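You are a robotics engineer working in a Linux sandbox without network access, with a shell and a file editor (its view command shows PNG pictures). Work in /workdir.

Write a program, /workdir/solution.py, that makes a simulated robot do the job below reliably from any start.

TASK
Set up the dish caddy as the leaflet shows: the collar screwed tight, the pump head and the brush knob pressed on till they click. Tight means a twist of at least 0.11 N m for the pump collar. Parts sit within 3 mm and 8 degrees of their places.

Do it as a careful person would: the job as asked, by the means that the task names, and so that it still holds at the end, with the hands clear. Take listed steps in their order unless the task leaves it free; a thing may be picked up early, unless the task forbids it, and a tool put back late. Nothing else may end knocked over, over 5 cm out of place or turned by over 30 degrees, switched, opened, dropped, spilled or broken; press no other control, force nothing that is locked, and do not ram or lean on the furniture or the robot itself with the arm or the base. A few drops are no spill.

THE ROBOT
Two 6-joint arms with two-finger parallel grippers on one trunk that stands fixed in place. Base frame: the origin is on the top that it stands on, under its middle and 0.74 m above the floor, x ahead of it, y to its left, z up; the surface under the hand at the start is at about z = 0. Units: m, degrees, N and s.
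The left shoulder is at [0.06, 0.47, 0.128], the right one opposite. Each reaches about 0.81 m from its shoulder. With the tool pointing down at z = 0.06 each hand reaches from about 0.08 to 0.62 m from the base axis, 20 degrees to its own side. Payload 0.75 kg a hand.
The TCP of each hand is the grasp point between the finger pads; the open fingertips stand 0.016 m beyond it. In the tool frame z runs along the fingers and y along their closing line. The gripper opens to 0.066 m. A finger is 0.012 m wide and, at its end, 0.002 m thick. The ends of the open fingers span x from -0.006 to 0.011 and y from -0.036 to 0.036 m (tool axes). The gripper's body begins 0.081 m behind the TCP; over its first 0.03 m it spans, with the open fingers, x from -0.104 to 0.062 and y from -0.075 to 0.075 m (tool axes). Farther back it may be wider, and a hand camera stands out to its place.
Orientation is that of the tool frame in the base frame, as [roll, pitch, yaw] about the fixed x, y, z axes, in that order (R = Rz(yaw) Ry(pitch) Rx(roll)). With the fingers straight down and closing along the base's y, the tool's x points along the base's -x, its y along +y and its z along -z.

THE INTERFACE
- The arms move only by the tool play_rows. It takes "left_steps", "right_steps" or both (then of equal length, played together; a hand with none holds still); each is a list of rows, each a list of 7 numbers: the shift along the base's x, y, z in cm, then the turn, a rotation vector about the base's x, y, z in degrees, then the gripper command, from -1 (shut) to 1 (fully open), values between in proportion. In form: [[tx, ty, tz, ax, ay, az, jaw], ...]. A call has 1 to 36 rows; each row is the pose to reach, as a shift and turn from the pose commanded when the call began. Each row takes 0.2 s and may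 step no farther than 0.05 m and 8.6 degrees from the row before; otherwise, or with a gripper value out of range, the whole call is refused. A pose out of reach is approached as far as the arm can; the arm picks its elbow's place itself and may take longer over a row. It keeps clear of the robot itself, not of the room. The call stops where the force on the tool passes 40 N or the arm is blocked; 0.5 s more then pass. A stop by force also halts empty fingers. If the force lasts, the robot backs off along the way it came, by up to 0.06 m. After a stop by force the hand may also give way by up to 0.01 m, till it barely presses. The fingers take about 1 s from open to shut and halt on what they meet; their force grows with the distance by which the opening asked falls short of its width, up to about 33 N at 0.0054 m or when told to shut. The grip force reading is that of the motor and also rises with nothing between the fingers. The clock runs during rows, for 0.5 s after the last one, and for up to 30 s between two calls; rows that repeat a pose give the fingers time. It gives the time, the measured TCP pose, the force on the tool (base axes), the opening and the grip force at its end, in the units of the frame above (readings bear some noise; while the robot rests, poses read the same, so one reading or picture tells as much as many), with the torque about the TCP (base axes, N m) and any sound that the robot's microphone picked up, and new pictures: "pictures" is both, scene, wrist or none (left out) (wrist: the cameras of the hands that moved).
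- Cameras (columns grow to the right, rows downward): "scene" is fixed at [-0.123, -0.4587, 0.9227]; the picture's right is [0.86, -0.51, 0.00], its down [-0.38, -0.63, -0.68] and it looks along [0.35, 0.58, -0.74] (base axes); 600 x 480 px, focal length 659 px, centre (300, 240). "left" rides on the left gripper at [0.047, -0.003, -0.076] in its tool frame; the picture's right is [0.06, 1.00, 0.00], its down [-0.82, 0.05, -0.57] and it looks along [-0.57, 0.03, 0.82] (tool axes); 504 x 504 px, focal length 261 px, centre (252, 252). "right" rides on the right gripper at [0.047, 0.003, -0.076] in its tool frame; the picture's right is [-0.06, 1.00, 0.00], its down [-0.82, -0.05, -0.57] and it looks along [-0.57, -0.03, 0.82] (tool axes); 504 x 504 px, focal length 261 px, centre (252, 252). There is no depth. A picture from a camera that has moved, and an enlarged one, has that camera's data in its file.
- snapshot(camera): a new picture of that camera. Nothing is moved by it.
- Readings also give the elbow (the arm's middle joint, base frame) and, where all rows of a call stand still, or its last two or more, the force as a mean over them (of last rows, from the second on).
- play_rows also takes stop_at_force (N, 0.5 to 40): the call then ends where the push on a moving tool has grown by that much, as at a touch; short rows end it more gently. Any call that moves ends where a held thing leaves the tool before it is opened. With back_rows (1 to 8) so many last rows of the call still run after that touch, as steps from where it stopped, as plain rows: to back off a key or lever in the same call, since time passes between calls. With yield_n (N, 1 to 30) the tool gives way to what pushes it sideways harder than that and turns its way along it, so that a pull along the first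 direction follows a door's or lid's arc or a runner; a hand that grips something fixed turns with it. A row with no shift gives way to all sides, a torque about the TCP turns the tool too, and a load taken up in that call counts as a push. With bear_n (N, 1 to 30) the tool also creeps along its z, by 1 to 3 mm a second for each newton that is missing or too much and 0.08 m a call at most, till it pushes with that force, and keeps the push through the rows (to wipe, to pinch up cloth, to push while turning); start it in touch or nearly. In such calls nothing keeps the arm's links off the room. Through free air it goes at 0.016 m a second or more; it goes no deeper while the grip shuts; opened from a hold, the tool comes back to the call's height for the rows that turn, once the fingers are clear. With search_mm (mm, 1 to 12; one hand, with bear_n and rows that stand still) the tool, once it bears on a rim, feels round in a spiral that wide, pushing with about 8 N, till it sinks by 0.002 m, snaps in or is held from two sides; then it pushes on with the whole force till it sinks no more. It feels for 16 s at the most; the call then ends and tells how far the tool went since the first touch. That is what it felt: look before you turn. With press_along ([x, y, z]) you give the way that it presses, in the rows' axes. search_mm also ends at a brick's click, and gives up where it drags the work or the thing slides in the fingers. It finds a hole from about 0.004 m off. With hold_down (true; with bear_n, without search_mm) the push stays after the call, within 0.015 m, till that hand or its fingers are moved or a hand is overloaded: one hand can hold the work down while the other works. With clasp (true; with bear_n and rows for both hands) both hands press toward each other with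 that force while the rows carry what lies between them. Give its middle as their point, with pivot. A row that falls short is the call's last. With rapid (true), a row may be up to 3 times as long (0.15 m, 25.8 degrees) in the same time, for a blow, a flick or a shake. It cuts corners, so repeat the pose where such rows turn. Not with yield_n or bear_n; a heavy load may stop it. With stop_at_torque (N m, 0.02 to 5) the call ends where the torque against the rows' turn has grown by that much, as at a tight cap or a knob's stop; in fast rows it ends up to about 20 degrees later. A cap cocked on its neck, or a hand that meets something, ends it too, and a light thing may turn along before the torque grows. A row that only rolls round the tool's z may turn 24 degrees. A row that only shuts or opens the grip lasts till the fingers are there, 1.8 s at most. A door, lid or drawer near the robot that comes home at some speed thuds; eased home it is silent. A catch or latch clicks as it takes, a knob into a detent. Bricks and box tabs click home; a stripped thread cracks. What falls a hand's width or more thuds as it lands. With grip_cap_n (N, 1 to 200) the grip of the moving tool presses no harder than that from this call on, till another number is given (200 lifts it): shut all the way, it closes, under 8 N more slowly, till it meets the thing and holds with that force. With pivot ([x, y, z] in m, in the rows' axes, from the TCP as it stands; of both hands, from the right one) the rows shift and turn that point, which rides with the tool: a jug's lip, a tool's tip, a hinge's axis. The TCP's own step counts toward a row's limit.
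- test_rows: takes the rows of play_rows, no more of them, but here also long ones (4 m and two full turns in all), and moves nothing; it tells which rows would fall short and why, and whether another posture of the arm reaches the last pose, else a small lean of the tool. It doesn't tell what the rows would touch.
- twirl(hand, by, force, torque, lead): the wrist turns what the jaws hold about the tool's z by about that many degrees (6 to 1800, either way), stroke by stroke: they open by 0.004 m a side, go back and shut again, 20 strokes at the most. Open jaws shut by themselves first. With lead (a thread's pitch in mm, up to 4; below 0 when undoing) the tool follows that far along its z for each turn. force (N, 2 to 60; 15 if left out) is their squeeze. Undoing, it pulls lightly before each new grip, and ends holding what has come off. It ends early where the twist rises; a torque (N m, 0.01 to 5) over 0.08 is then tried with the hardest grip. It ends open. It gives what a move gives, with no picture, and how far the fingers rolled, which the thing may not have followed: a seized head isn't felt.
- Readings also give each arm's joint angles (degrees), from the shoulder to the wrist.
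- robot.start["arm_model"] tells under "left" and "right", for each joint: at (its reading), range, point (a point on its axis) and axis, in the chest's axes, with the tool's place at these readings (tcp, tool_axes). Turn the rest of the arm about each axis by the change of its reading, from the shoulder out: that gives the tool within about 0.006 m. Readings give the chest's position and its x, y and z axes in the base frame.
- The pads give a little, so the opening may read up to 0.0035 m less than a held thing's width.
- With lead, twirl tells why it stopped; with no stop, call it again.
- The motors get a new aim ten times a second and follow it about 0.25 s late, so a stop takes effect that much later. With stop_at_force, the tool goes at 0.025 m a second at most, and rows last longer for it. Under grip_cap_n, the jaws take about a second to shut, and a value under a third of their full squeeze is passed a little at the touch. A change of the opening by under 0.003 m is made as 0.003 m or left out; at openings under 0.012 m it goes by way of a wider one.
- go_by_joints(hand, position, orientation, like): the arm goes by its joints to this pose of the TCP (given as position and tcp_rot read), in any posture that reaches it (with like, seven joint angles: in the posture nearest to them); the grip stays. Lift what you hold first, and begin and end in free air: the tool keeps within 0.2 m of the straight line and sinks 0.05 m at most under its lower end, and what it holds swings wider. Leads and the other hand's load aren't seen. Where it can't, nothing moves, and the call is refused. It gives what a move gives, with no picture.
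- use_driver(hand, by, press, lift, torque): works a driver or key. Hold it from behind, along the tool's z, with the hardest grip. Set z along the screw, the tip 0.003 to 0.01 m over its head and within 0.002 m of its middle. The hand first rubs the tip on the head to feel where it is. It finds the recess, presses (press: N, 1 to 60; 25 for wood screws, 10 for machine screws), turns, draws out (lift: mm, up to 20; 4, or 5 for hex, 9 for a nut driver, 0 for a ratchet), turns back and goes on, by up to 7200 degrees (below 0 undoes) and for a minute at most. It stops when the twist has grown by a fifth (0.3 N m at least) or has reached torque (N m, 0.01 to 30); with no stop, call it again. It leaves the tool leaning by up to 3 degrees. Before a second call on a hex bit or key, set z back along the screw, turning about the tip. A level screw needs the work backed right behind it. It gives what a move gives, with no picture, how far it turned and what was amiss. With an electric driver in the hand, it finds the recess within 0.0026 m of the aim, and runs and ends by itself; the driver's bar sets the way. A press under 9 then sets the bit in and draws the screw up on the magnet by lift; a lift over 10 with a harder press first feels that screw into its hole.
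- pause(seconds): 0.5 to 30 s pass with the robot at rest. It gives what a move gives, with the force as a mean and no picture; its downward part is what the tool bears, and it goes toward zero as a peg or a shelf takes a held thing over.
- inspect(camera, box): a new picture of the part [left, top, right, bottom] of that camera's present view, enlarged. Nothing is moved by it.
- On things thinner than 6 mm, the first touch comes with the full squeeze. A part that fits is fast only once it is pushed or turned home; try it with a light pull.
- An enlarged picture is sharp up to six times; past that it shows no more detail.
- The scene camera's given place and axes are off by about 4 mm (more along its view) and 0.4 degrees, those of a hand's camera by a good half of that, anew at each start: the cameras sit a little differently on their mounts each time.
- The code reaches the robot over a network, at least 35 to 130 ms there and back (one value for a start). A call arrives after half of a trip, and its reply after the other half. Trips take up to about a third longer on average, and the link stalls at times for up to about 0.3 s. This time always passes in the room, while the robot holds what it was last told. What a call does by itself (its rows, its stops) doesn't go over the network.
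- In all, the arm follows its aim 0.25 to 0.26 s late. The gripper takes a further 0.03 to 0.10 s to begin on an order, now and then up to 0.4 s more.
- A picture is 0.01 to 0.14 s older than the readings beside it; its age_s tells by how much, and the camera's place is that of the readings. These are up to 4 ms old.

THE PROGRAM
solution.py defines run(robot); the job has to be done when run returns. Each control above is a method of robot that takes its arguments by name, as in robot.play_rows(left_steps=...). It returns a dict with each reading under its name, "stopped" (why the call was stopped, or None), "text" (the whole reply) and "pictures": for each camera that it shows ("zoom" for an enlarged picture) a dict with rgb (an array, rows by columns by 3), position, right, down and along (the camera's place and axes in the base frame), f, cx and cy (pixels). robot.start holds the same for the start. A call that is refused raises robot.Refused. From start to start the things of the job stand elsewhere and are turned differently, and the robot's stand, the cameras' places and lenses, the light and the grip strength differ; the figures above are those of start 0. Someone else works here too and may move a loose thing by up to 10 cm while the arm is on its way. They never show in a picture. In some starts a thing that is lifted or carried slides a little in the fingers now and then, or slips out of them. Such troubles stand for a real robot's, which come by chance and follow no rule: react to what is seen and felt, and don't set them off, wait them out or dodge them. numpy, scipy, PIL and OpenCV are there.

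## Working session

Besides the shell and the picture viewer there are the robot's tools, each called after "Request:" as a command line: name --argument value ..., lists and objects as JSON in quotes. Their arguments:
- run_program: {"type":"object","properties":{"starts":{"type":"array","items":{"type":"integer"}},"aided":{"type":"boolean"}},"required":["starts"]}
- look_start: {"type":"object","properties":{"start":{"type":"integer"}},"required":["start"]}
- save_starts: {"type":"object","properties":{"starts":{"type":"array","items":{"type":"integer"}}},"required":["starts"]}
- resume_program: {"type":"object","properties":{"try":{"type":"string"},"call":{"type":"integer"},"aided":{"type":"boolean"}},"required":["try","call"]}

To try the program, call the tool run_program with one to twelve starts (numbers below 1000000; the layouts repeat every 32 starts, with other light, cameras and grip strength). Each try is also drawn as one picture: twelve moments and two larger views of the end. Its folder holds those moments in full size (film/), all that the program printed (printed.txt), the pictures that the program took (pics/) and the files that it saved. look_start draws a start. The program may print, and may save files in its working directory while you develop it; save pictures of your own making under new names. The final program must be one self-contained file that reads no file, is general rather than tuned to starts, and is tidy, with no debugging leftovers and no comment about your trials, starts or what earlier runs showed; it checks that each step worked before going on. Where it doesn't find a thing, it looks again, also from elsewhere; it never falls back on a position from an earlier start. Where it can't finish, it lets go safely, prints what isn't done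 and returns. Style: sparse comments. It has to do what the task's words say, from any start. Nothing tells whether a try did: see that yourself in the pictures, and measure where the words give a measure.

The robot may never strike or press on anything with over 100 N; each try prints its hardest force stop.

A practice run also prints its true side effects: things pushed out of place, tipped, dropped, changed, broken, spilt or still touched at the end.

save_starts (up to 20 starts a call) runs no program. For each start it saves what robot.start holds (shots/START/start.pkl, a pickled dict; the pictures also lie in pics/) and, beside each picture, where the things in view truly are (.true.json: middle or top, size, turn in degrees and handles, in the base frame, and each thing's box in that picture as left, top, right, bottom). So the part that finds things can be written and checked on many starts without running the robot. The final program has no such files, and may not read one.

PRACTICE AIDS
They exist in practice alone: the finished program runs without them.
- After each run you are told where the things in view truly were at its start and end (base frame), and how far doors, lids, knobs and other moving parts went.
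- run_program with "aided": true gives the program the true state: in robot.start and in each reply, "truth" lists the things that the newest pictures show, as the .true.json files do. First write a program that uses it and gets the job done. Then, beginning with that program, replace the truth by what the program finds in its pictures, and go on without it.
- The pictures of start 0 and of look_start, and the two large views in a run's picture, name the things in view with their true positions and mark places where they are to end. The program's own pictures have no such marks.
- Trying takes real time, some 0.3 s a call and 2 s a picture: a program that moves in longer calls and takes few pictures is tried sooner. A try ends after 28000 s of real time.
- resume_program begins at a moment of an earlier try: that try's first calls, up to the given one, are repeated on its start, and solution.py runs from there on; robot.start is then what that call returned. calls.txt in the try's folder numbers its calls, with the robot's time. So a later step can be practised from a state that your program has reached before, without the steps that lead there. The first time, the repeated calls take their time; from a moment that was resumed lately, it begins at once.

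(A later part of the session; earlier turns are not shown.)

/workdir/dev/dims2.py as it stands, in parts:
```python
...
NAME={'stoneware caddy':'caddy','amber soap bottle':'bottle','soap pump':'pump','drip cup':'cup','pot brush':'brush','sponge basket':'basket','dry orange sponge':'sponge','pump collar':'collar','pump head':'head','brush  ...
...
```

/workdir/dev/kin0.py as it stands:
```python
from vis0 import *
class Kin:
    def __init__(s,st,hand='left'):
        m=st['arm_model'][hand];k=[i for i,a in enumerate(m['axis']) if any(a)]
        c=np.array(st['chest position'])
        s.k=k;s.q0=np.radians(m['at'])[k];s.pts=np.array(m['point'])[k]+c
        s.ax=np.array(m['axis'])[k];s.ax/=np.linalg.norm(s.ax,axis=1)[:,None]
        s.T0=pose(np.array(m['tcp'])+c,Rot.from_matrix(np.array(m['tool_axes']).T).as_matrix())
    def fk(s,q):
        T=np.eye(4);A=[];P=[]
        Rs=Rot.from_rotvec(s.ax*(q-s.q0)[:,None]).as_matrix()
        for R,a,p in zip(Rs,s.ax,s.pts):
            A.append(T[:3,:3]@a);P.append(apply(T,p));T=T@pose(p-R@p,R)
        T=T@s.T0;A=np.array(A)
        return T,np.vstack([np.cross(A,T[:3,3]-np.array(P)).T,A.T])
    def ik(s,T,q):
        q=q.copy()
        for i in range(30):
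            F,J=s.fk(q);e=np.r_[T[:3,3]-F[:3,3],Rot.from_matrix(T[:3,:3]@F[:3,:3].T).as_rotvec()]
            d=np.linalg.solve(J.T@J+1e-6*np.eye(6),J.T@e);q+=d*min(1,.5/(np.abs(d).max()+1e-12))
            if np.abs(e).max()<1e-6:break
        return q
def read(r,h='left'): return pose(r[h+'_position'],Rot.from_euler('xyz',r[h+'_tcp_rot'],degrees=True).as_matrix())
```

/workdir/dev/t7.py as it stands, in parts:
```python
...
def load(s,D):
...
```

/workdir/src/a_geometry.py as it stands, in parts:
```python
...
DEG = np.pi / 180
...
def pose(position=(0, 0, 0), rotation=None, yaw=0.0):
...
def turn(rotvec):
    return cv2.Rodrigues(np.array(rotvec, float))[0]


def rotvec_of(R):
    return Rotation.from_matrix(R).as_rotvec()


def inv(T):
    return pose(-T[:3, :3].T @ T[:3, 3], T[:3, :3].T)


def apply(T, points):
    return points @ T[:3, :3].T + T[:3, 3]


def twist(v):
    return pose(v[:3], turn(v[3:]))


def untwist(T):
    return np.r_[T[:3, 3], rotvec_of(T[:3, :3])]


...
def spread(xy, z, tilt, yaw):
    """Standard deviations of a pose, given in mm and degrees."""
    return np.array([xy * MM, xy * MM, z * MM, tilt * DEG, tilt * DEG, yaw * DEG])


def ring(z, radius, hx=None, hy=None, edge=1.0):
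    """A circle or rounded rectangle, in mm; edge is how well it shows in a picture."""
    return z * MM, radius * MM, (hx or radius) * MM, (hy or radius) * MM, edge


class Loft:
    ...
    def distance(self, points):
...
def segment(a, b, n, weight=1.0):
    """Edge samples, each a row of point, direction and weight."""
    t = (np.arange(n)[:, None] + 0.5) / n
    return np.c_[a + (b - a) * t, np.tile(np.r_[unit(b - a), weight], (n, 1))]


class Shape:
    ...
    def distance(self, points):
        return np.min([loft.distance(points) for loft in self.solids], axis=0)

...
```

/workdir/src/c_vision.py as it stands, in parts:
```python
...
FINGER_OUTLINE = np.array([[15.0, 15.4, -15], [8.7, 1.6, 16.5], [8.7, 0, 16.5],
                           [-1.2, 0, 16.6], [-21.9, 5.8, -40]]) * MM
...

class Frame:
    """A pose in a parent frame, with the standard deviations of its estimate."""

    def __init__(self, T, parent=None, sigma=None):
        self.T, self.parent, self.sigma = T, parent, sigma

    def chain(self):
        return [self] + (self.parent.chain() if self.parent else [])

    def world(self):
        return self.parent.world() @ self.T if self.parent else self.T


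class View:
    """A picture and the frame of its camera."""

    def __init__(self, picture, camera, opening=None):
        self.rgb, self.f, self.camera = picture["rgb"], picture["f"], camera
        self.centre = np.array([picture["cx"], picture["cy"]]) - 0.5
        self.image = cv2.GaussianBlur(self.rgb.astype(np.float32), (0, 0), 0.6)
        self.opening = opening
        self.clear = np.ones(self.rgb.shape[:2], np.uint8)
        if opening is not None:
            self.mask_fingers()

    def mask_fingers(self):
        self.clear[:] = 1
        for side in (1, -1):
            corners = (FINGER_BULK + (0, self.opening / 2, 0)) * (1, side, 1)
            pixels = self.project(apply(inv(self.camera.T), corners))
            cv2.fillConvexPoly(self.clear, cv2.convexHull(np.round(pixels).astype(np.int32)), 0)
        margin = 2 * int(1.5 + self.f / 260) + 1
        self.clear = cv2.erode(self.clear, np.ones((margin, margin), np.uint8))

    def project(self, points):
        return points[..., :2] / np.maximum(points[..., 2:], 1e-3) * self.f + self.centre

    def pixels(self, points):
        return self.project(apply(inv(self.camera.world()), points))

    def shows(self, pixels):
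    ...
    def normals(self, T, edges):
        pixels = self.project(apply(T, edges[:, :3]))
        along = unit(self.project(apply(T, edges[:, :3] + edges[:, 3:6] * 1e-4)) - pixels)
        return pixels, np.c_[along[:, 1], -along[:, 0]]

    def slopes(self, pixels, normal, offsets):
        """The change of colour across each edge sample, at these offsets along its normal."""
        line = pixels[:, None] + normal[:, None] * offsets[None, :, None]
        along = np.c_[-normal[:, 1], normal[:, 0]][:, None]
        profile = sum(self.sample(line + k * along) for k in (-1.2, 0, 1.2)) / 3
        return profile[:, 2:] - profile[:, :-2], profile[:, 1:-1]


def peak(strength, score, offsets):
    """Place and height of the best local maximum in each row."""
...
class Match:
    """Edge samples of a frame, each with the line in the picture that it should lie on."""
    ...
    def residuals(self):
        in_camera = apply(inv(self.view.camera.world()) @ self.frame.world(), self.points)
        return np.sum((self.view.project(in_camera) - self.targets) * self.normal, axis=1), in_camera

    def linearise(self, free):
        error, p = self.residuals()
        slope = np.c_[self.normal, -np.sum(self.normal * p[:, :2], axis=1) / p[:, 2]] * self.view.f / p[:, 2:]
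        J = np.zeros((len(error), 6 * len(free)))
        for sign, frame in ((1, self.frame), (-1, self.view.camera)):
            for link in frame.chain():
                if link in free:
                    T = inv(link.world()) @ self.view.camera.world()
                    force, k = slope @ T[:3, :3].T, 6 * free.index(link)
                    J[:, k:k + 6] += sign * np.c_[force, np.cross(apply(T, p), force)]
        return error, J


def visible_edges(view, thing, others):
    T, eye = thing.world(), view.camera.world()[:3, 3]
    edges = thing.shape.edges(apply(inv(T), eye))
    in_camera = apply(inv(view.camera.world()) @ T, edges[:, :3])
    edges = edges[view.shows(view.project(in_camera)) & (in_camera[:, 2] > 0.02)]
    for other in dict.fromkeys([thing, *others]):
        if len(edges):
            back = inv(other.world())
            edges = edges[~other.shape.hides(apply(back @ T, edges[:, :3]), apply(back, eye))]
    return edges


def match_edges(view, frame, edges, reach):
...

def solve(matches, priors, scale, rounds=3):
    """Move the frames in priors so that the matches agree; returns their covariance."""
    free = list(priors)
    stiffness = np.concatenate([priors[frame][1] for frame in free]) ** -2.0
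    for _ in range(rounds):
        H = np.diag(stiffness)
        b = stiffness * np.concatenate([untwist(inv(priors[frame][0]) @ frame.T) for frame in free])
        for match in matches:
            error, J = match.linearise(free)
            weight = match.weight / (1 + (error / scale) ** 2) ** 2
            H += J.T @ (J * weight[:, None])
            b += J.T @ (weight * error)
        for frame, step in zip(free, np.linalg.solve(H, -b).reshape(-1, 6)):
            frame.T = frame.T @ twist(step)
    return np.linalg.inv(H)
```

View /workdir/tmp/a.png

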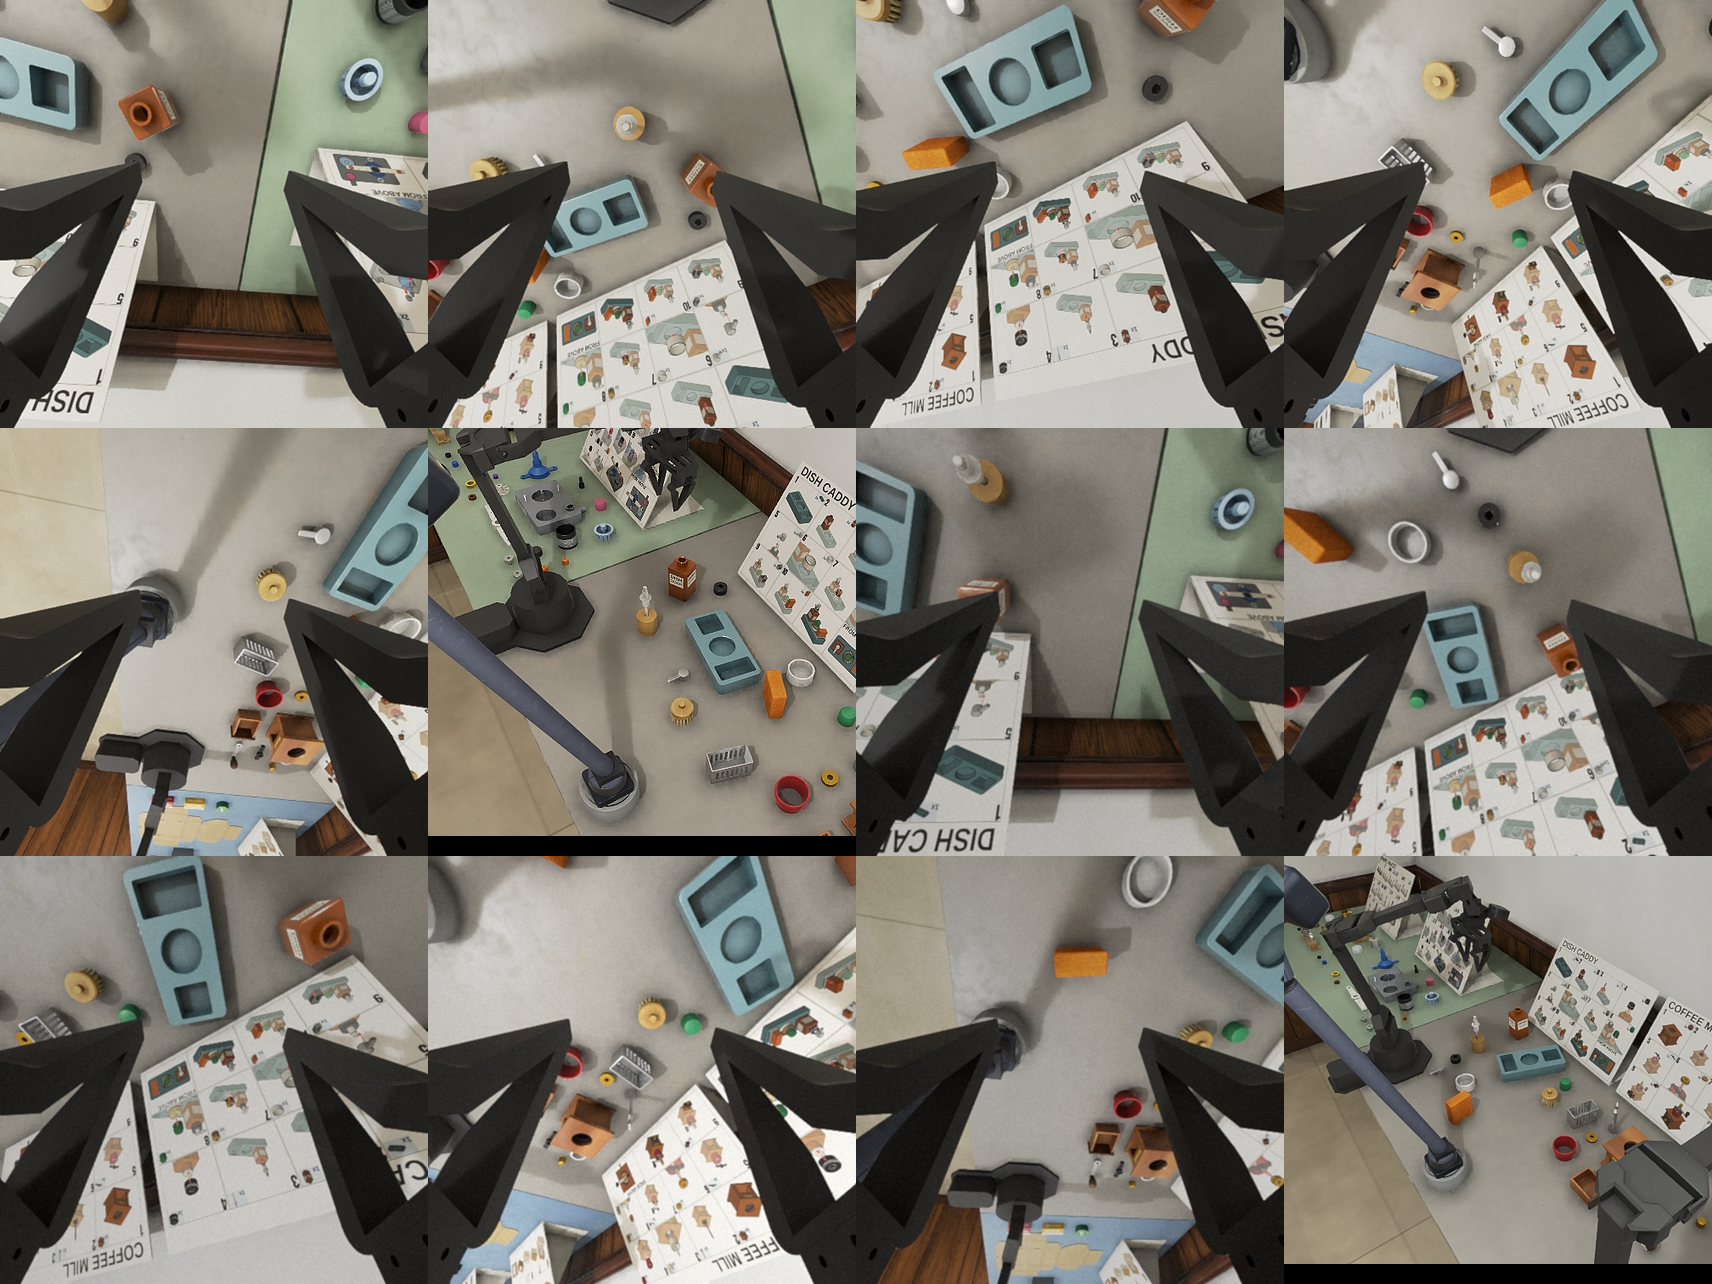

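View /workdir/tmp/b.png

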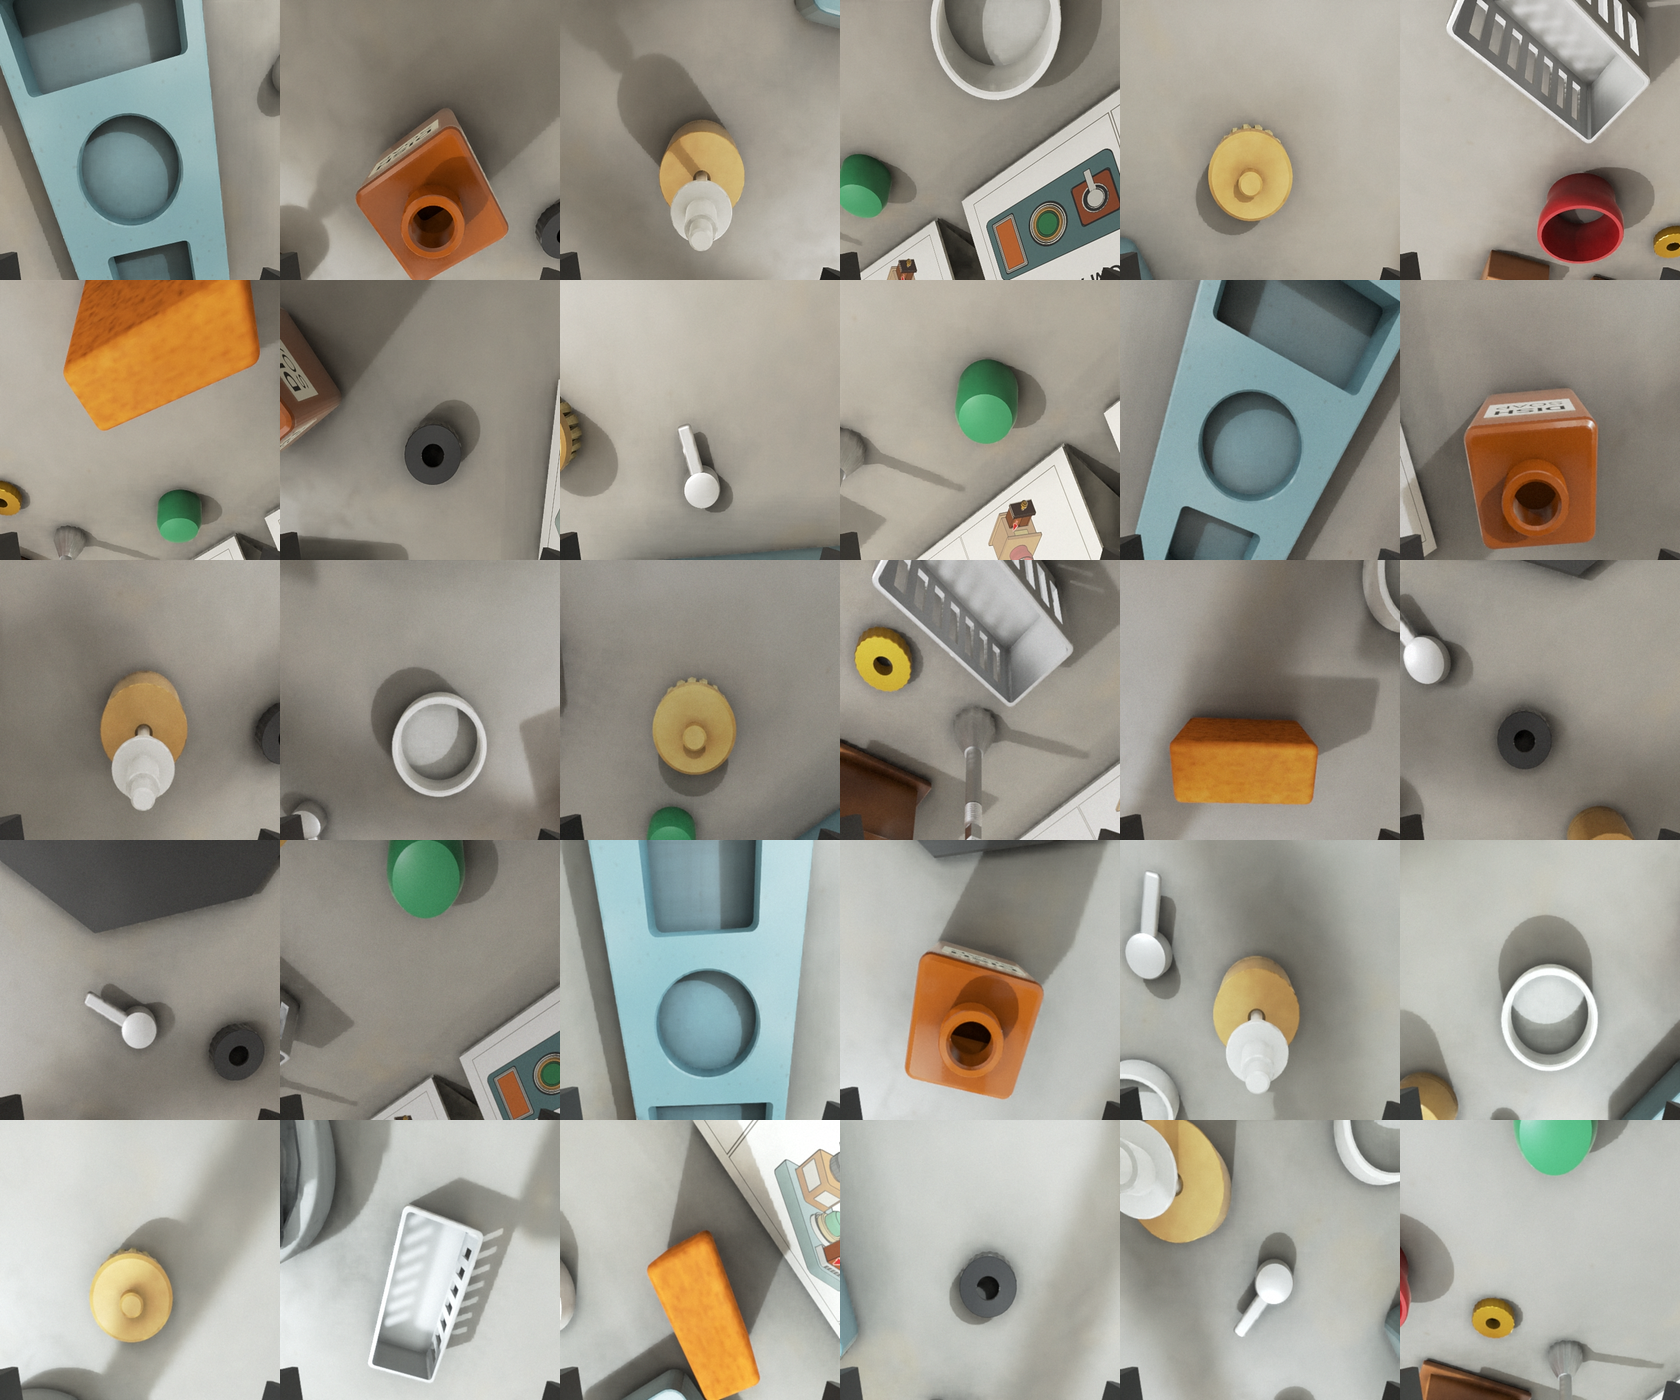

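```bash
cd /workdir/dev; python3 -c "
import pickle,numpy as np
np.set_printoptions(precision=4,suppress=True,linewidth=200)
from kin0 import *
for s in (0,5):
  st=pickle.load(open(f'../shots/{s}/start.pkl','rb'))
  print(st['chest position'],st['chest axes'])
  for h in('left','right'):
    m=st['arm_model'][h]
    if s==0:
      for k in m: print(k,m[k])
    K=Kin(st,h);T,J=K.fk(np.zeros(6));print(T[:3].ravel());print(J[3:].T.ravel())
L=pickle.load(open('../runs/006_start0/log.pkl','rb'));print(L[8][3]['text'][:1500]);print(L[8][3].keys())
print([t for t in L[0][1]['truth'] if 'pump' in t['name']])
"
```

```text
[0.0, -0.0001, 0.1279] [[1.0, 0.0, 0.0], [0.0, 1.0, 0.0], [0.0, 0.0, 1.0]]
at [12.13, -11.27, 0.0, 96.23, -0.11, 95.53, 12.0]
range [[-175.0, 175.0], [-104.0, 70.0], [0.0, 0.0], [2.0, 178.0], [-175.0, 175.0], [-105.0, 126.0], [-175.0, 175.0]]
point [[0.06, 0.47, -0.048], [0.06, 0.47, 0.0], [0.06, 0.47, 0.0], [0.0598, 0.47, 0.3059], [0.2546, 0.4282, 0.3235], [0.352, 0.4072, 0.3322], [0.3511, 0.4076, 0.2275]]
axis [[0.0, 0.0, -1.0], [0.2102, 0.9777, 0.0], [0.0, 0.0, 0.0], [0.2102, 0.9777, 0.0], [-0.9739, 0.2094, -0.0878], [0.21, 0.9777, 0.0019], [0.0081, -0.0036, 1.0]]
slides [False, False, False, False, False, False, False]
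tcp [0.3504, 0.408, 0.1325]
tool_axes [[-1.0, 0.0014, 0.0073], [0.0014, 1.0, 0.0036], [-0.0073, 0.0036, -1.0]]
[ 1.      0.0008 -0.0007  0.1197 -0.0008  1.     -0.      0.4699  0.0007  0.      1.      0.9277]
[ 0.      0.     -1.      0.0001  1.      0.      0.0001  1.     -0.     -0.0001  0.     -1.      0.0001  1.     -0.     -0.0001  0.0001 -1.    ]
at [0.05, -3.84, 0.0, 99.08, -0.11, 85.42, 0.1]
range [[-175.0, 175.0], [-104.0, 70.0], [0.0, 0.0], [2.0, 178.0], [-175.0, 175.0], [-105.0, 126.0], [-175.0, 175.0]]
point [[0.06, -0.47, -0.048], [0.06, -0.47, 0.0], [0.06, -0.47, 0.0], [0.0993, -0.47, 0.3034], [0.2985, -0.4698, 0.2851], [0.3981, -0.4697, 0.276], [0.3969, -0.4699, 0.1712]]
axis [[0.0, 0.0, 1.0], [-0.0008, 1.0, 0.0], [0.0, 0.0, 0.0], [-0.0008, 1.0, 0.0], [0.9958, 0.0008, -0.0912], [-0.001, 1.0, -0.0018], [-0.0114, -0.0019, -0.9999]]
slides [False, False, False, False, False, False, False]
tcp [0.3959, -0.4701, 0.0763]
tool_axes [[-0.9999, 0.0015, 0.0106], [0.0015, 1.0, -0.0019], [-0.0106, -0.0019, -0.9999]]
[ 1.     -0.0008 -0.0009  0.1194  0.0008  1.     -0.     -0.4701  0.0009  0.      1.      0.9278]
[ 0.      0.      1.      0.0001  1.      0.      0.0001  1.     -0.     -0.0001  0.      1.     -0.      1.     -0.     -0.0001 -0.0001  1.    ]
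[0.0001, 0.0001, 0.1279] [[1.0, 0.0, 0.0], [0.0, 1.0, 0.0], [0.0, 0.0, 1.0]]
[ 1.      0.0006 -0.0009  0.1194 -0.0006  1.      0.      0.4701  0.0009 -0.      1.      0.9278]
[ 0.      0.     -1.     -0.      1.      0.     -0.      1.     -0.      0.0001 -0.     -1.     -0.0001  1.     -0.0001  0.0001  0.     -1.    ]
[ 1.     -0.0008 -0.0009  0.1196  0.0008  1.      0.0001 -0.4698  0.0009 -0.0001  1.      0.9276]
[ 0.      0.      1.      0.0001  1.      0.      0.0001  1.     -0.     -0.0001  0.      1.      0.0001  1.     -0.     -0.0001  0.      1.    ]
time_s: 19.0
left_position: [0.271, 0.1067, 0.2975]
left_tcp_rot: [-179.8, 0.0, 120.1]
left_force: [3.5, -4.8, 5.1]
left_mean force: [1.87, -2.68, 4.02]
left_torque: [0.29, 0.21, -0.05]
left_gripper_width: 0.066
left_grasp_force: 0.1
left_joint angles: [59.7, 15.2, 0.0, 56.3, 0.3, 108.6, -0.1]
left_elbow: [0.129, 0.3532, 0.402]
right_position: [0.3628, -0.4693, 0.2964]
right_tcp_rot: [-180.0, -0.7, 180.0]
right_force: [3.4, 0.6, 0.5]
right_mean force: [3.99, 0.01, 0.6]
right_torque: [-0.07, 0.08, -0.04]
right_gripper_width: 0.066
right_grasp_force: 0.2
right_joint angles: [0.2, -9.0, 0.0, 87.0, 0.0, 102.8, 0.2]
right_elbow: [0.0719, -0.4701, 0.434]
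left joints allow a turn about the tool's z of: [170.0, -170.0]
chest position: [0.0, -0.0001, 0.1279]
chest axes: [[1.0, 0.0, 0.0], [0.0, 1.0, 0.0], [0.0, 0.0, 1.0]]
dict_keys(['stopped', 'text', 'time_s', 'left_position', 'left_tcp_rot', 'left_force', 'left_mean force', 'left_torque', 'left_gripper_width', 'left_grasp_force', 'left_joint angles', 'left_elbow', 'right_position', 'right_tcp_rot', 'right_force', 'right_mean force', 'right_torque', 'right_gripper_width', 'right_grasp_force', 'right_joint angles', 'right_elbow', "left joints allow a turn about the tool's z of", 'chest position', 'chest axes', 'truth', 'pictures'])
[{'name': 'soap pump', 'centre': [0.241, 0.318, 0.068], 'size': [0.024, 0.024, 0.12], 'yaw': -87.0, 'tilt': 0, 'foot_top_z': [0.008, 0.128]}, {'name': 'pump collar', 'centre': [0.449, 0.34, 0.008], 'size': [0.033, 0.033, 0.016], 'yaw': -163.0, 'tilt': 0, 'foot_top_z': [0.0, 0.016]}, {'name': 'pump head', 'centre': [0.229, 0.159, 0.009], 'size': [0.022, 0.047, 0.018], 'yaw': -87.0, 'tilt': 0, 'foot_top_z': [0.0, 0.018]}, {'name': 'wooden pump holder', 'centre': [0.241, 0.318, 0.023], 'size': [0.044, 0.044, 0.046], 'yaw': -87.0, 'tilt': 0, 'foot_top_z': [0.0, 0.046]}]
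```

```bash
cd /workdir/dev; cat > lay.py <<'E'
import json,glob,numpy as np,pickle
from dims2 import NAME
def things(s):
    d={}
    for f in glob.glob(f'../shots/{s}/pics/*.true.json'):
        for t in json.load(open(f))['things']: d[t['name']]=t
    return d
if __name__=='__main__':
  A=[things(s) for s in range(32)]
  names=sorted({n for d in A for n in d})
  for n in names:
    L=[d[n] for d in A if n in d];c=np.array([t.get('centre',t.get('middle',[0,0,0])) for t in L])
    if n not in NAME and c[:,1].max()>-.35 and c[:,1].min()<.75: print(n,len(L),c.min(0),c.max(0),L[0].get('size'),min(t.get('yaw',0) for t in L),max(t.get('yaw',0) for t in L))
  for s,d in enumerate(A):
    lf=[t for n,t in d.items() if 'caddy leaflet' in n];o=f'{s} '
    if lf:
        lf=lf[0];a=np.radians(lf['yaw']);
        x,n=max((t['centre'][0],NAME[n]) for n,t in d.items() if n in NAME)
        o+=f"leaf {lf['centre'][:2]} {lf['yaw']} foot {lf['centre'][0]-.0965:.3f} maxx {n} {x}"
    sh=[t for n,t in d.items() if 'shaft' in n or 'cone' in n]
    for t in sh[:1]: o+=' shaft %s %.3f'%min(((NAME[n],np.hypot(*np.subtract(u['centre'],t['centre'])[:2])) for n,u in d.items() if n in NAME),key=lambda a:a[1])
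    o+=' far '+' '.join(f"{NAME[n]}:{np.hypot(u['centre'][0]-.06,u['centre'][1]-.47):.2f}/{np.hypot(u['centre'][0]-.06,u['centre'][1]+.47):.2f}" for n,u in d.items() if n in NAME and np.hypot(u['centre'][0]-.06,u['centre'][1]-.47)>.56)
    print(o)
E
python3 lay.py
```

```text
bean hopper 8 [ 0.215 -0.165  0.017] [ 0.265 -0.115  0.017] [0.06, 0.06, 0.034] -90.0 -90.0
burr shaft 13 [ 0.365 -0.18   0.052] [ 0.415 -0.13   0.052] [0.028, 0.028, 0.103] -90.0 -90.0
coarse strainer 3 [0.25  0.67  0.019] [0.25  0.72  0.019] [0.051, 0.051, 0.038] -90.0 -90.0
coffee mill leaflet 24 [ 0.564 -0.29   0.133] [ 0.614 -0.24   0.133] [0.42, 0.193, 0.265] -90.0 -90.0
dish caddy leaflet 7 [0.555 0.16  0.133] [0.609 0.221 0.133] [0.42, 0.193, 0.265] -91.0 -90.0
grounds drawer 10 [ 0.195 -0.292  0.018] [ 0.245 -0.242  0.018] [0.064, 0.094, 0.035] 0.0 0.0
knurled grind nut 10 [ 0.3   -0.17   0.005] [ 0.35  -0.12   0.005] [0.03, 0.03, 0.009] -90.0 -90.0
mill case 32 [ 0.315 -0.29   0.037] [ 0.365 -0.24   0.037] [0.1, 0.1, 0.074] -90.0 -90.0
spray jet 1 [0.17  0.62  0.007] [0.17  0.62  0.007] [0.016, 0.016, 0.013] -90.0 -90.0
0  shaft knob 0.359 far cup:0.58/0.64 knob:0.69/0.55
1  shaft basket 0.382 far basket:0.60/0.60
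2  shaft brush 0.144 far 
3  shaft brush 0.382 far 
4  shaft sponge 0.328 far sponge:0.57/0.49
5 leaf [0.564, 0.21] -90.0 foot 0.467 maxx collar 0.415 shaft brush 0.304 far brush:0.58/0.46
6 leaf [0.564, 0.16] -90.0 foot 0.467 maxx head 0.412 shaft sponge 0.114 far sponge:0.61/0.44
7  shaft basket 0.316 far basket:0.61/0.52
8  shaft cup 0.339 far cup:0.64/0.48 sponge:0.57/0.57 knob:0.57/0.46
9  shaft basket 0.355 far basket:0.56/0.41
10  shaft head 0.098 far head:0.60/0.54
11  shaft knob 0.370 far basket:0.57/0.58
12 leaf [0.564, 0.16] -90.0 foot 0.467 maxx cup 0.38 shaft sponge 0.102 far sponge:0.63/0.50
13  shaft knob 0.155 far knob:0.56/0.48
14 leaf [0.555, 0.177] -90.0 foot 0.459 maxx pump 0.399 shaft sponge 0.151 far brush:0.57/0.38 sponge:0.57/0.46
15  far knob:0.59/0.56
16 leaf [0.564, 0.16] -90.0 foot 0.467 maxx head 0.406 shaft sponge 0.142 far sponge:0.58/0.51
17  far basket:0.62/0.56 sponge:0.66/0.47
18 leaf [0.609, 0.221] -91.0 foot 0.512 maxx sponge 0.427 shaft brush 0.355 far sponge:0.61/0.58
19  shaft basket 0.425 far knob:0.56/0.64
20 leaf [0.564, 0.16] -90.0 foot 0.467 maxx head 0.416 shaft brush 0.168 far brush:0.56/0.54
21  shaft brush 0.358 far sponge:0.57/0.57
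22  shaft knob 0.364 far knob:0.60/0.49
23  shaft sponge 0.324 far sponge:0.65/0.55
24  shaft sponge 0.154 far sponge:0.56/0.49
25  shaft knob 0.127 far sponge:0.62/0.54 knob:0.59/0.48
26  shaft basket 0.427 far 
27  shaft brush 0.367 far brush:0.56/0.56 knob:0.60/0.61
28  shaft sponge 0.365 far knob:0.59/0.56
29  shaft sponge 0.160 far sponge:0.56/0.52
30  shaft brush 0.188 far 
31  shaft sponge 0.384 far sponge:0.65/0.57
```

```bash
cd /workdir; df -h . | tail -1; du -sh runs; cat > src/b_arm.py <<'E'
from a_geometry import *  #dev


# --------------------------------------------------------------------- arm

OPEN = 0.066
DOWN = pose(rotation=np.diag([-1.0, 1, -1]))


class Trouble(Exception):
    """A step went wrong in a way that a fresh attempt may mend."""


class Arm:
    """An arm's kinematics, their calibration, and moves that allow for joint friction."""

    AXES = np.eye(3)[[2, 1, 1, 2, 1, 2]]
    LINKS = np.array([[0, 0, 0], [0.06, 0, 0.3], [0, 0, 0.3], [0, 0, 0], [0, 0, 0], [0, 0, 0.2]])
    LOW = np.array([-170, -95, 22, -80, 12, -168]) * DEG
    HIGH = np.array([170, 67, 170, 80, 122, 168]) * DEG
    FRICTION = np.array([0.25, 0.9, 0.4, 0.25, 0.25, 0.25]) * DEG * 0.85
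    ERROR_SPREAD = np.r_[np.full(6, 2 * DEG), spread(3, 3, 0.2, 0.2), spread(0.5, 0.7, 0.3, 0.3)]

    def __init__(self, robot, side):
        self.robot, self.side = robot, side
        self.shoulder = np.add(robot.start["arm_model"][side]["point"][1], robot.start["chest position"])
        self.error = np.zeros(18)
        self.sag = np.zeros(6)
        self.opening = OPEN
        self.held = self.mount = None
        self.hand = Frame(np.eye(4))
        self.read(robot.start)
        self.aim = self.q

    def links(self, q):
        frames = [pose(self.shoulder)]
        for axis, link, angle in zip(self.AXES, self.LINKS, q):
            R = turn(axis * angle)
            frames.append(frames[-1] @ pose(R @ link, R))
        return frames

    def nominal_joints(self, T):
        """Joint angles for one pose or an array of poses; NaN beyond the arm's length."""
        upper, bend = np.hypot(*self.LINKS[1, ::2]), np.arctan2(*self.LINKS[1, ::2])
        fore = self.LINKS[2, 2]
        x, y, z = np.moveaxis(T[..., :3, 3] - self.LINKS[5, 2] * T[..., :3, 2] - self.shoulder, -1, 0)
        cos = (x * x + y * y + z * z - upper ** 2 - fore ** 2) / (2 * upper * fore)
        elbow = np.arccos(np.where(np.abs(cos) < 1, cos, np.nan))
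        waist = np.arctan2(y, x)
        lift = np.arctan2(np.hypot(x, y), z) - np.arctan2(fore * np.sin(elbow), upper + fore * cos)
        angles = np.nan_to_num(np.stack([waist, lift + elbow], axis=-1))
        M = np.swapaxes(Rotation.from_euler("ZY", angles).as_matrix(), -1, -2) @ T[..., :3, :3]
        return np.stack([waist, lift - bend, elbow + bend, np.arctan2(M[..., 1, 2], M[..., 0, 2]),
                         np.arccos(np.clip(M[..., 2, 2], -1, 1)),
                         np.arctan2(M[..., 2, 1], -M[..., 2, 0])], axis=-1)

    def tool(self, q):
        return twist(self.error[6:12]) @ self.links(q + self.error[:6])[-1] @ twist(self.error[12:])

    def joints(self, T):
        T = inv(twist(self.error[6:12])) @ T @ inv(twist(self.error[12:]))
        return self.nominal_joints(T) - self.error[:6]

    def allows(self, q):
        return np.all((q > self.LOW) & (q < self.HIGH), axis=-1)

    def sensitivity(self, q):
        """How each calibration error moves the tool, in the tool's frame."""
        frames = self.links(q + self.error[:6])
        back = inv(frames[-1])
        hinges = [(back @ frame, axis) for frame, axis in zip(frames, self.AXES)]
        hinges += [(back, axis) for axis in np.eye(3)]
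        turns = np.array([np.r_[np.cross(T[:3, 3], T[:3, :3] @ a), T[:3, :3] @ a] for T, a in hinges]).T
        return np.c_[turns[:, :6], np.r_[back[:3, :3], np.zeros((3, 3))], turns[:, 6:], np.eye(6)]

    def deviation(self, mean):
        return self.error - mean

    def correct(self, step):
        self.error = self.error + step

    def read(self, reply):
        self.reply = reply
        rotation = Rotation.from_euler("xyz", reply[self.side + "_tcp_rot"], degrees=True).as_matrix()
        self.q = self.nominal_joints(pose(reply[self.side + "_position"], rotation))
        self.width = reply[self.side + "_gripper_width"]
        self.hand = Frame(self.hand.T, Posture(self, self.q))
        if self.held:
            self.held.parent = self.hand

    def play(self, aims, **options):
        """Send these joint aims as rows; returns why they were cut short, or None."""
        for first in range(0, len(aims), 36):
            start, rows = self.links(self.aim)[-1], []
            for aim in aims[first:first + 36]:
                T = self.links(aim)[-1]
                rows.append([*(T[:3, 3] - start[:3, 3]) * 100, *rotvec_of(T[:3, :3] @ start[:3, :3].T) / DEG,
                             2 * self.opening / OPEN - 1])
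            self.read(self.robot.play_rows(**{self.side + "_steps": np.round(rows, 4).tolist()}, **options))
            self.aim = aim
            if self.reply["stopped"]:
                self.aim = self.q
                return self.reply["stopped"]
        return None

    def follow(self, path, **options):
        """Lead each joint along the path by as much as its friction holds it back."""
        lead = np.clip(self.aim - self.q - self.sag, -self.FRICTION, self.FRICTION)
        last, aims = self.q, []
        for q in path:
            moving = np.abs(q - last) > 0.03 * DEG
            lead = np.where(moving, np.sign(q - last) * self.FRICTION, lead)
            last = np.where(moving, q, last)
            aims.append(q + self.sag + lead)
        return self.play(self.spaced(aims + aims[-1:]), **options)

    def spaced(self, aims):
        rows, last = [], self.aim
        for aim in aims:
            n = int(self.length(last, aim) / 0.04) + 1
            rows += [last + (aim - last) * (k + 1) / n for k in range(n)]
            last = aim
        return rows

    def length(self, a, b):
        step = untwist(inv(self.links(a)[-1]) @ self.links(b)[-1])
        return max(np.linalg.norm(step[:3]), 0.3 * np.linalg.norm(step[3:]), 0.3 * np.abs(a - b).max())

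    def travel(self, *stations, pace=0.025):
        """Go through free air along straight lines in joint space."""
        corners = np.array([self.q, *stations])
        ends = np.cumsum([0] + [self.length(a, b) + 1e-9 for a, b in zip(corners, corners[1:])])
        along = eased(int(ends[-1] / pace + np.sqrt(ends[-1] / pace) * 2) + 1) * ends[-1]
        self.free_move([np.array([np.interp(s, ends, joint) for joint in corners.T]) for s in along])

    def free_move(self, path):
        start = self.q
        stopped = self.follow(path)
        if stopped:
            raise Trouble(stopped)
        moved = np.abs(self.q - start) > 0.1 * DEG
        short = path[-1] - self.q
        self.sag = np.clip(self.sag + short * np.where(moved, 0.5, 0.7), -3 * DEG, 3 * DEG)

    def line(self, target, pace):
        start = self.hand.world()
        shift, rotation = target[:3, 3] - start[:3, 3], rotvec_of(target[:3, :3] @ start[:3, :3].T)
        size = max(np.linalg.norm(shift), 0.3 * np.linalg.norm(rotation))
        poses = [pose(start[:3, 3] + shift * t, turn(rotation * t) @ start[:3, :3])
                 for t in eased(int(1.5 * size / pace) + 2)]
        path = self.joints(np.array(poses) @ inv(self.hand.T))
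        if not np.all((path > self.LOW - 2 * DEG) & (path < self.HIGH + 2 * DEG)):
            raise Trouble("out of reach")
        return list(path)

    def miss(self, target, point=(0, 0, 0)):
        """How far a point of the tool is from where the target pose would have it."""
        point = np.array(point, float)
        return apply(self.hand.world(), point) - apply(target, point)

    def move(self, target, pace=0.015, within=None, point=(0, 0, 0)):
        """Go straight to a pose, and correct until the point is within that distance."""
        for _ in range(6):
            self.free_move(self.line(target, pace))
            if within is None or np.linalg.norm(self.miss(target, point) * (1, 1, 0.4)) < within:
                break

    def grip(self, opening, force=None):
        self.opening = float(np.clip(opening, 0, OPEN))
        self.play([self.aim] * 2, **({"grip_cap_n": force} if force else {}))


def eased(n):
    return (1 - np.cos(np.arange(1, n + 1) / n * np.pi)) / 2
E
python3 - <<'E'
import re
a=open('/workdir/src/a_geometry.py').read()
c=open('/workdir/src/c_vision.py').read()
i=c.index('class Frame:');j=c.index('class View:')
c=c[:i]+c[j:]
a=a.replace('''def ring(z''','''class Frame:
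    """A pose in a parent frame; a fit may correct it."""

    def __init__(self, T, parent=None):
        self.T, self.parent, self.unknown = T, parent, self

    def chain(self):
        return [self] + (self.parent.chain() if self.parent else [])

    def world(self):
        return self.parent.world() @ self.T if self.parent else self.T

    def attach(self, parent):
        self.T = inv(parent.world()) @ self.world() if parent else self.world()
        self.parent = parent

    def sensitivity(self):
        return np.eye(6)

    def deviation(self, mean):
        return untwist(inv(mean) @ self.T)

    def correct(self, step):
        self.T = self.T @ twist(step)


class Posture:
    """Where an arm's calibration puts its tool at these joint readings."""

    def __init__(self, arm, q):
        self.unknown, self.q, self.error, self.T = arm, q, None, None

    def chain(self):
        return [self]

    def world(self):
        if self.error is not self.unknown.error:
            self.error, self.T = self.unknown.error, self.unknown.tool(self.q)
        return self.T

    def sensitivity(self):
        return self.unknown.sensitivity(self.q)


def ring(z''',1)
i=c.index('    def linearise');j=c.index('def visible_edges')
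c=c[:i]+'''    def linearise(self, columns, size):
        error, p = self.residuals()
        slope = np.c_[self.normal, -np.sum(self.normal * p[:, :2], axis=1) / p[:, 2]] * self.view.f / p[:, 2:]
        J = np.zeros((len(error), size))
        for sign, frame in ((1, self.frame), (-1, self.view.camera)):
            for link in frame.chain():
                if link.unknown in columns:
                    T = inv(link.world()) @ self.view.camera.world()
                    push = slope @ T[:3, :3].T
                    J[:, columns[link.unknown]] += sign * np.c_[push, np.cross(apply(T, p), push)] @ link.sensitivity()
        return error, J

    def support(self, tolerance=0.8):
        """The weight of the samples that lie on an edge in the picture."""
        return np.sum(self.weight * np.exp(-(self.residuals()[0] / tolerance) ** 2))


'''+c[j:]
i=c.index('def solve(')
c=c[:i]+'''def solve(matches, priors, scale, rounds=2):
    """Correct the unknowns, each given with its prior mean and spread, so that the matches agree."""
    stiffness = np.concatenate([sigma for _, sigma in priors.values()]) ** -2.0
    ends = np.cumsum([0] + [len(sigma) for _, sigma in priors.values()])
    columns = {unknown: slice(a, b) for unknown, a, b in zip(priors, ends, ends[1:])}
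    for _ in range(rounds):
        H = np.diag(stiffness)
        b = stiffness * np.concatenate([unknown.deviation(mean) for unknown, (mean, _) in priors.items()])
        for match in matches:
            error, J = match.linearise(columns, len(b))
            weight = match.weight / (1 + (error / scale) ** 2) ** 2
            H += J.T @ (J * weight[:, None])
            b += J.T @ (weight * error)
        step = np.linalg.solve(H, -b)
        for unknown, column in columns.items():
            unknown.correct(step[column])
'''
open('/workdir/src/a_geometry.py','w').write(a);open('/workdir/src/c_vision.py','w').write(c)
E
cd dev; cat > t9.py <<'E'
import sys;sys.path.insert(0,'../src')
from b_arm import *
import pickle
np.set_printoptions(precision=3,suppress=True,linewidth=200)
L=pickle.load(open('../runs/006_start0/log.pkl','rb'))
R=type('R',(),dict(start=L[0][1]))
A=Arm(R,'left')
for e in L[3:30:4]:
    if e[0]=='zoom':continue
    A.read(e[3]);print(A.q/DEG,e[3]['left_joint angles'])
A.error=np.random.randn(18)*A.ERROR_SPREAD*.3
T=A.tool(A.q);print(np.abs(A.joints(T)-A.q).max(),A.joints(np.array([T,T])).shape)
S=A.sensitivity(A.q);N=[]
for k in range(18):
    A.correct(np.eye(18)[k]*1e-6);N.append(untwist(inv(T)@A.tool(A.q))/1e-6);A.correct(-np.eye(18)[k]*1e-6)
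print(np.abs(S-np.array(N).T).max(0))
E
python3 t9.py
```

```text
/dev/vda        252G  1.9G   80G   3% /
400M	runs
[-35.166 -11.091  88.214  -0.103 102.677   0.011] [35.2, -11.0, 0.0, 88.2, 0.1, 102.7, 0.0]
[-34.971  14.901  56.09   -0.105 109.309   0.195] [35.0, 15.0, 0.0, 56.0, 0.1, 109.4, -0.2]
[ -47.039   10.338   87.904    0.849   82.686 -109.26 ] [47.0, 10.4, 0.0, 87.9, -0.8, 82.6, 109.2]
[-47.533  24.83   71.977  -0.349  53.894   0.351] [47.5, 25.0, 0.0, 71.7, 0.4, 54.0, -0.4]
3.3306690738754696e-16 (2, 6)
[0.001 0.001 0.001 0.001 0.001 0.001 0.001 0.001 0.001 0.001 0.001 0.001 0.    0.001 0.001 0.    0.    0.   ]
```

```bash
cd /workdir; cat >> src/c_vision.py <<'E'


def refine(sightings, priors, reaches):
    """Fit edges given as (view, frame, samples), narrowing the search step by step."""
    for reach in reaches:
        matches = [match_edges(view, frame, edges, reach) for view, frame, edges in sightings]
        solve(matches, priors, reach / 2)
    return matches


def placement(picture):
    axes = np.array([picture["right"], picture["down"], picture["along"]]).T
    return pose(picture["position"], Rotation.from_matrix(axes).as_matrix())


def finger_edges(opening):
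    """The fingers' outline, directed so that the normals point off the fingers."""
    edges = []
    for side in (1, -1):
        a, b, _, _, e = corners = (FINGER_OUTLINE + (0, opening / 2, 0)) * (1, side, 1)
        for start, end, n in ((b, a, 14), (corners[3], corners[2], 6), (e, corners[3], 20)):
            edges.append(segment(start + (end - start) * 0.06, end - (end - start) * 0.06, n)
                         * [1, 1, 1, side, side, side, 1])
    return np.vstack(edges)


def find_mount(pictures, nominal):
    """Where the camera sits on the hand, from the fingers in (picture, opening) pairs."""
    hand = Frame(np.eye(4))
    camera = Frame(nominal, hand)
    views = [(View(picture, camera), finger_edges(opening)) for picture, opening in pictures]
    for reach in (16, 10, 6, 3, 2, 2):
        matches = []
        for view, edges in views:
            pixels, normal = view.normals(inv(camera.T), edges)
            offsets = np.arange(-reach - 1, reach + 1.01, 0.5)
            slope, colour = view.slopes(pixels, normal, offsets)
            rise = slope.mean(axis=2) * (colour.mean(axis=2) - slope.mean(axis=2) / 2 < 120)
            place, height = peak(rise, np.maximum(rise, 0), offsets[1:-1])
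            matches.append(Match(view, hand, edges[:, :3], pixels + normal * place[:, None], normal,
                                 np.clip(height / 25, 0, 1) ** 2))
        solve(matches, {camera: (nominal, spread(4, 4, 0.45, 0.45))}, max(0.5, reach * 0.3), 3)
    return camera.T
E
cd dev; cat > ld.py <<'E'
from dims2 import *
from b_arm import *
from c_vision import *
import pickle
np.set_printoptions(precision=2,suppress=True,linewidth=220)
def reading(r,h): return pose(r[h+'_position'],Rotation.from_euler('xyz',r[h+'_tcp_rot'],degrees=True).as_matrix())
def load(s,h='left'):
    L=pickle.load(open(f'../runs/006_start{s}/log.pkl','rb'));st=L[0][1]
    A=Arm(type('R',(),dict(start=st)),h)
    nom=inv(reading(st,h))@placement(st['pictures'][h])
    A.mount=find_mount([(e[3]['pictures'][h],e[3][h+'_gripper_width']) for e in L[1:] if e[0]=='jaw' and e[1]==h and not e[3]['stopped']],nom)
    views=[]
    for e in L[1:]:
        r=e[3]
        if e[1]!=h or r.get('stopped'): continue
        if e[0]=='zoom': v=View(r['pictures']['zoom'],views[-1].camera,.066)
        elif e[0] in('survey','hover','jaw'):
            A.read(r);A.hand.T=np.eye(4);v=View(r['pictures'][h],Frame(A.mount,A.hand),A.width)
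        else: continue
        v.tag=e[0];views.append(v)
    return st,A,views,nom
if __name__=='__main__':
    M=pickle.load(open('../tmp/mount.pkl','rb'))
    for s in(0,1,2,7,13):
        st,A,V,nom=load(s);print(untwist(inv(A.mount)@inv(inv(nom)@twist(M[s,'left'])))*1e3,untwist(inv(nom)@A.mount)*1e3)
E
python3 ld.py
```

```text
[ 0.07 -0.85 -0.13 -1.1  -2.18  0.1 ] [ 1.38  0.14 -1.07  1.51 -1.2  -2.02]
[-0.64 -0.1   0.18  0.33  2.27 -1.23] [-1.45  0.61 -1.19  0.75  8.    1.76]
[-0.56  0.58  0.74  1.71  1.21  1.45] [-3.37 -0.15  0.04 -1.38  2.88 -0.85]
[-0.05 -1.02 -0.14  0.36 -1.93  0.96] [ 1.25  0.23 -3.05  2.33  3.52  0.72]
[-0.65 -0.86 -0.26 -0.49  9.27 -6.24] [ 0.54  1.74  1.35 -0.44  0.83  0.85]
```

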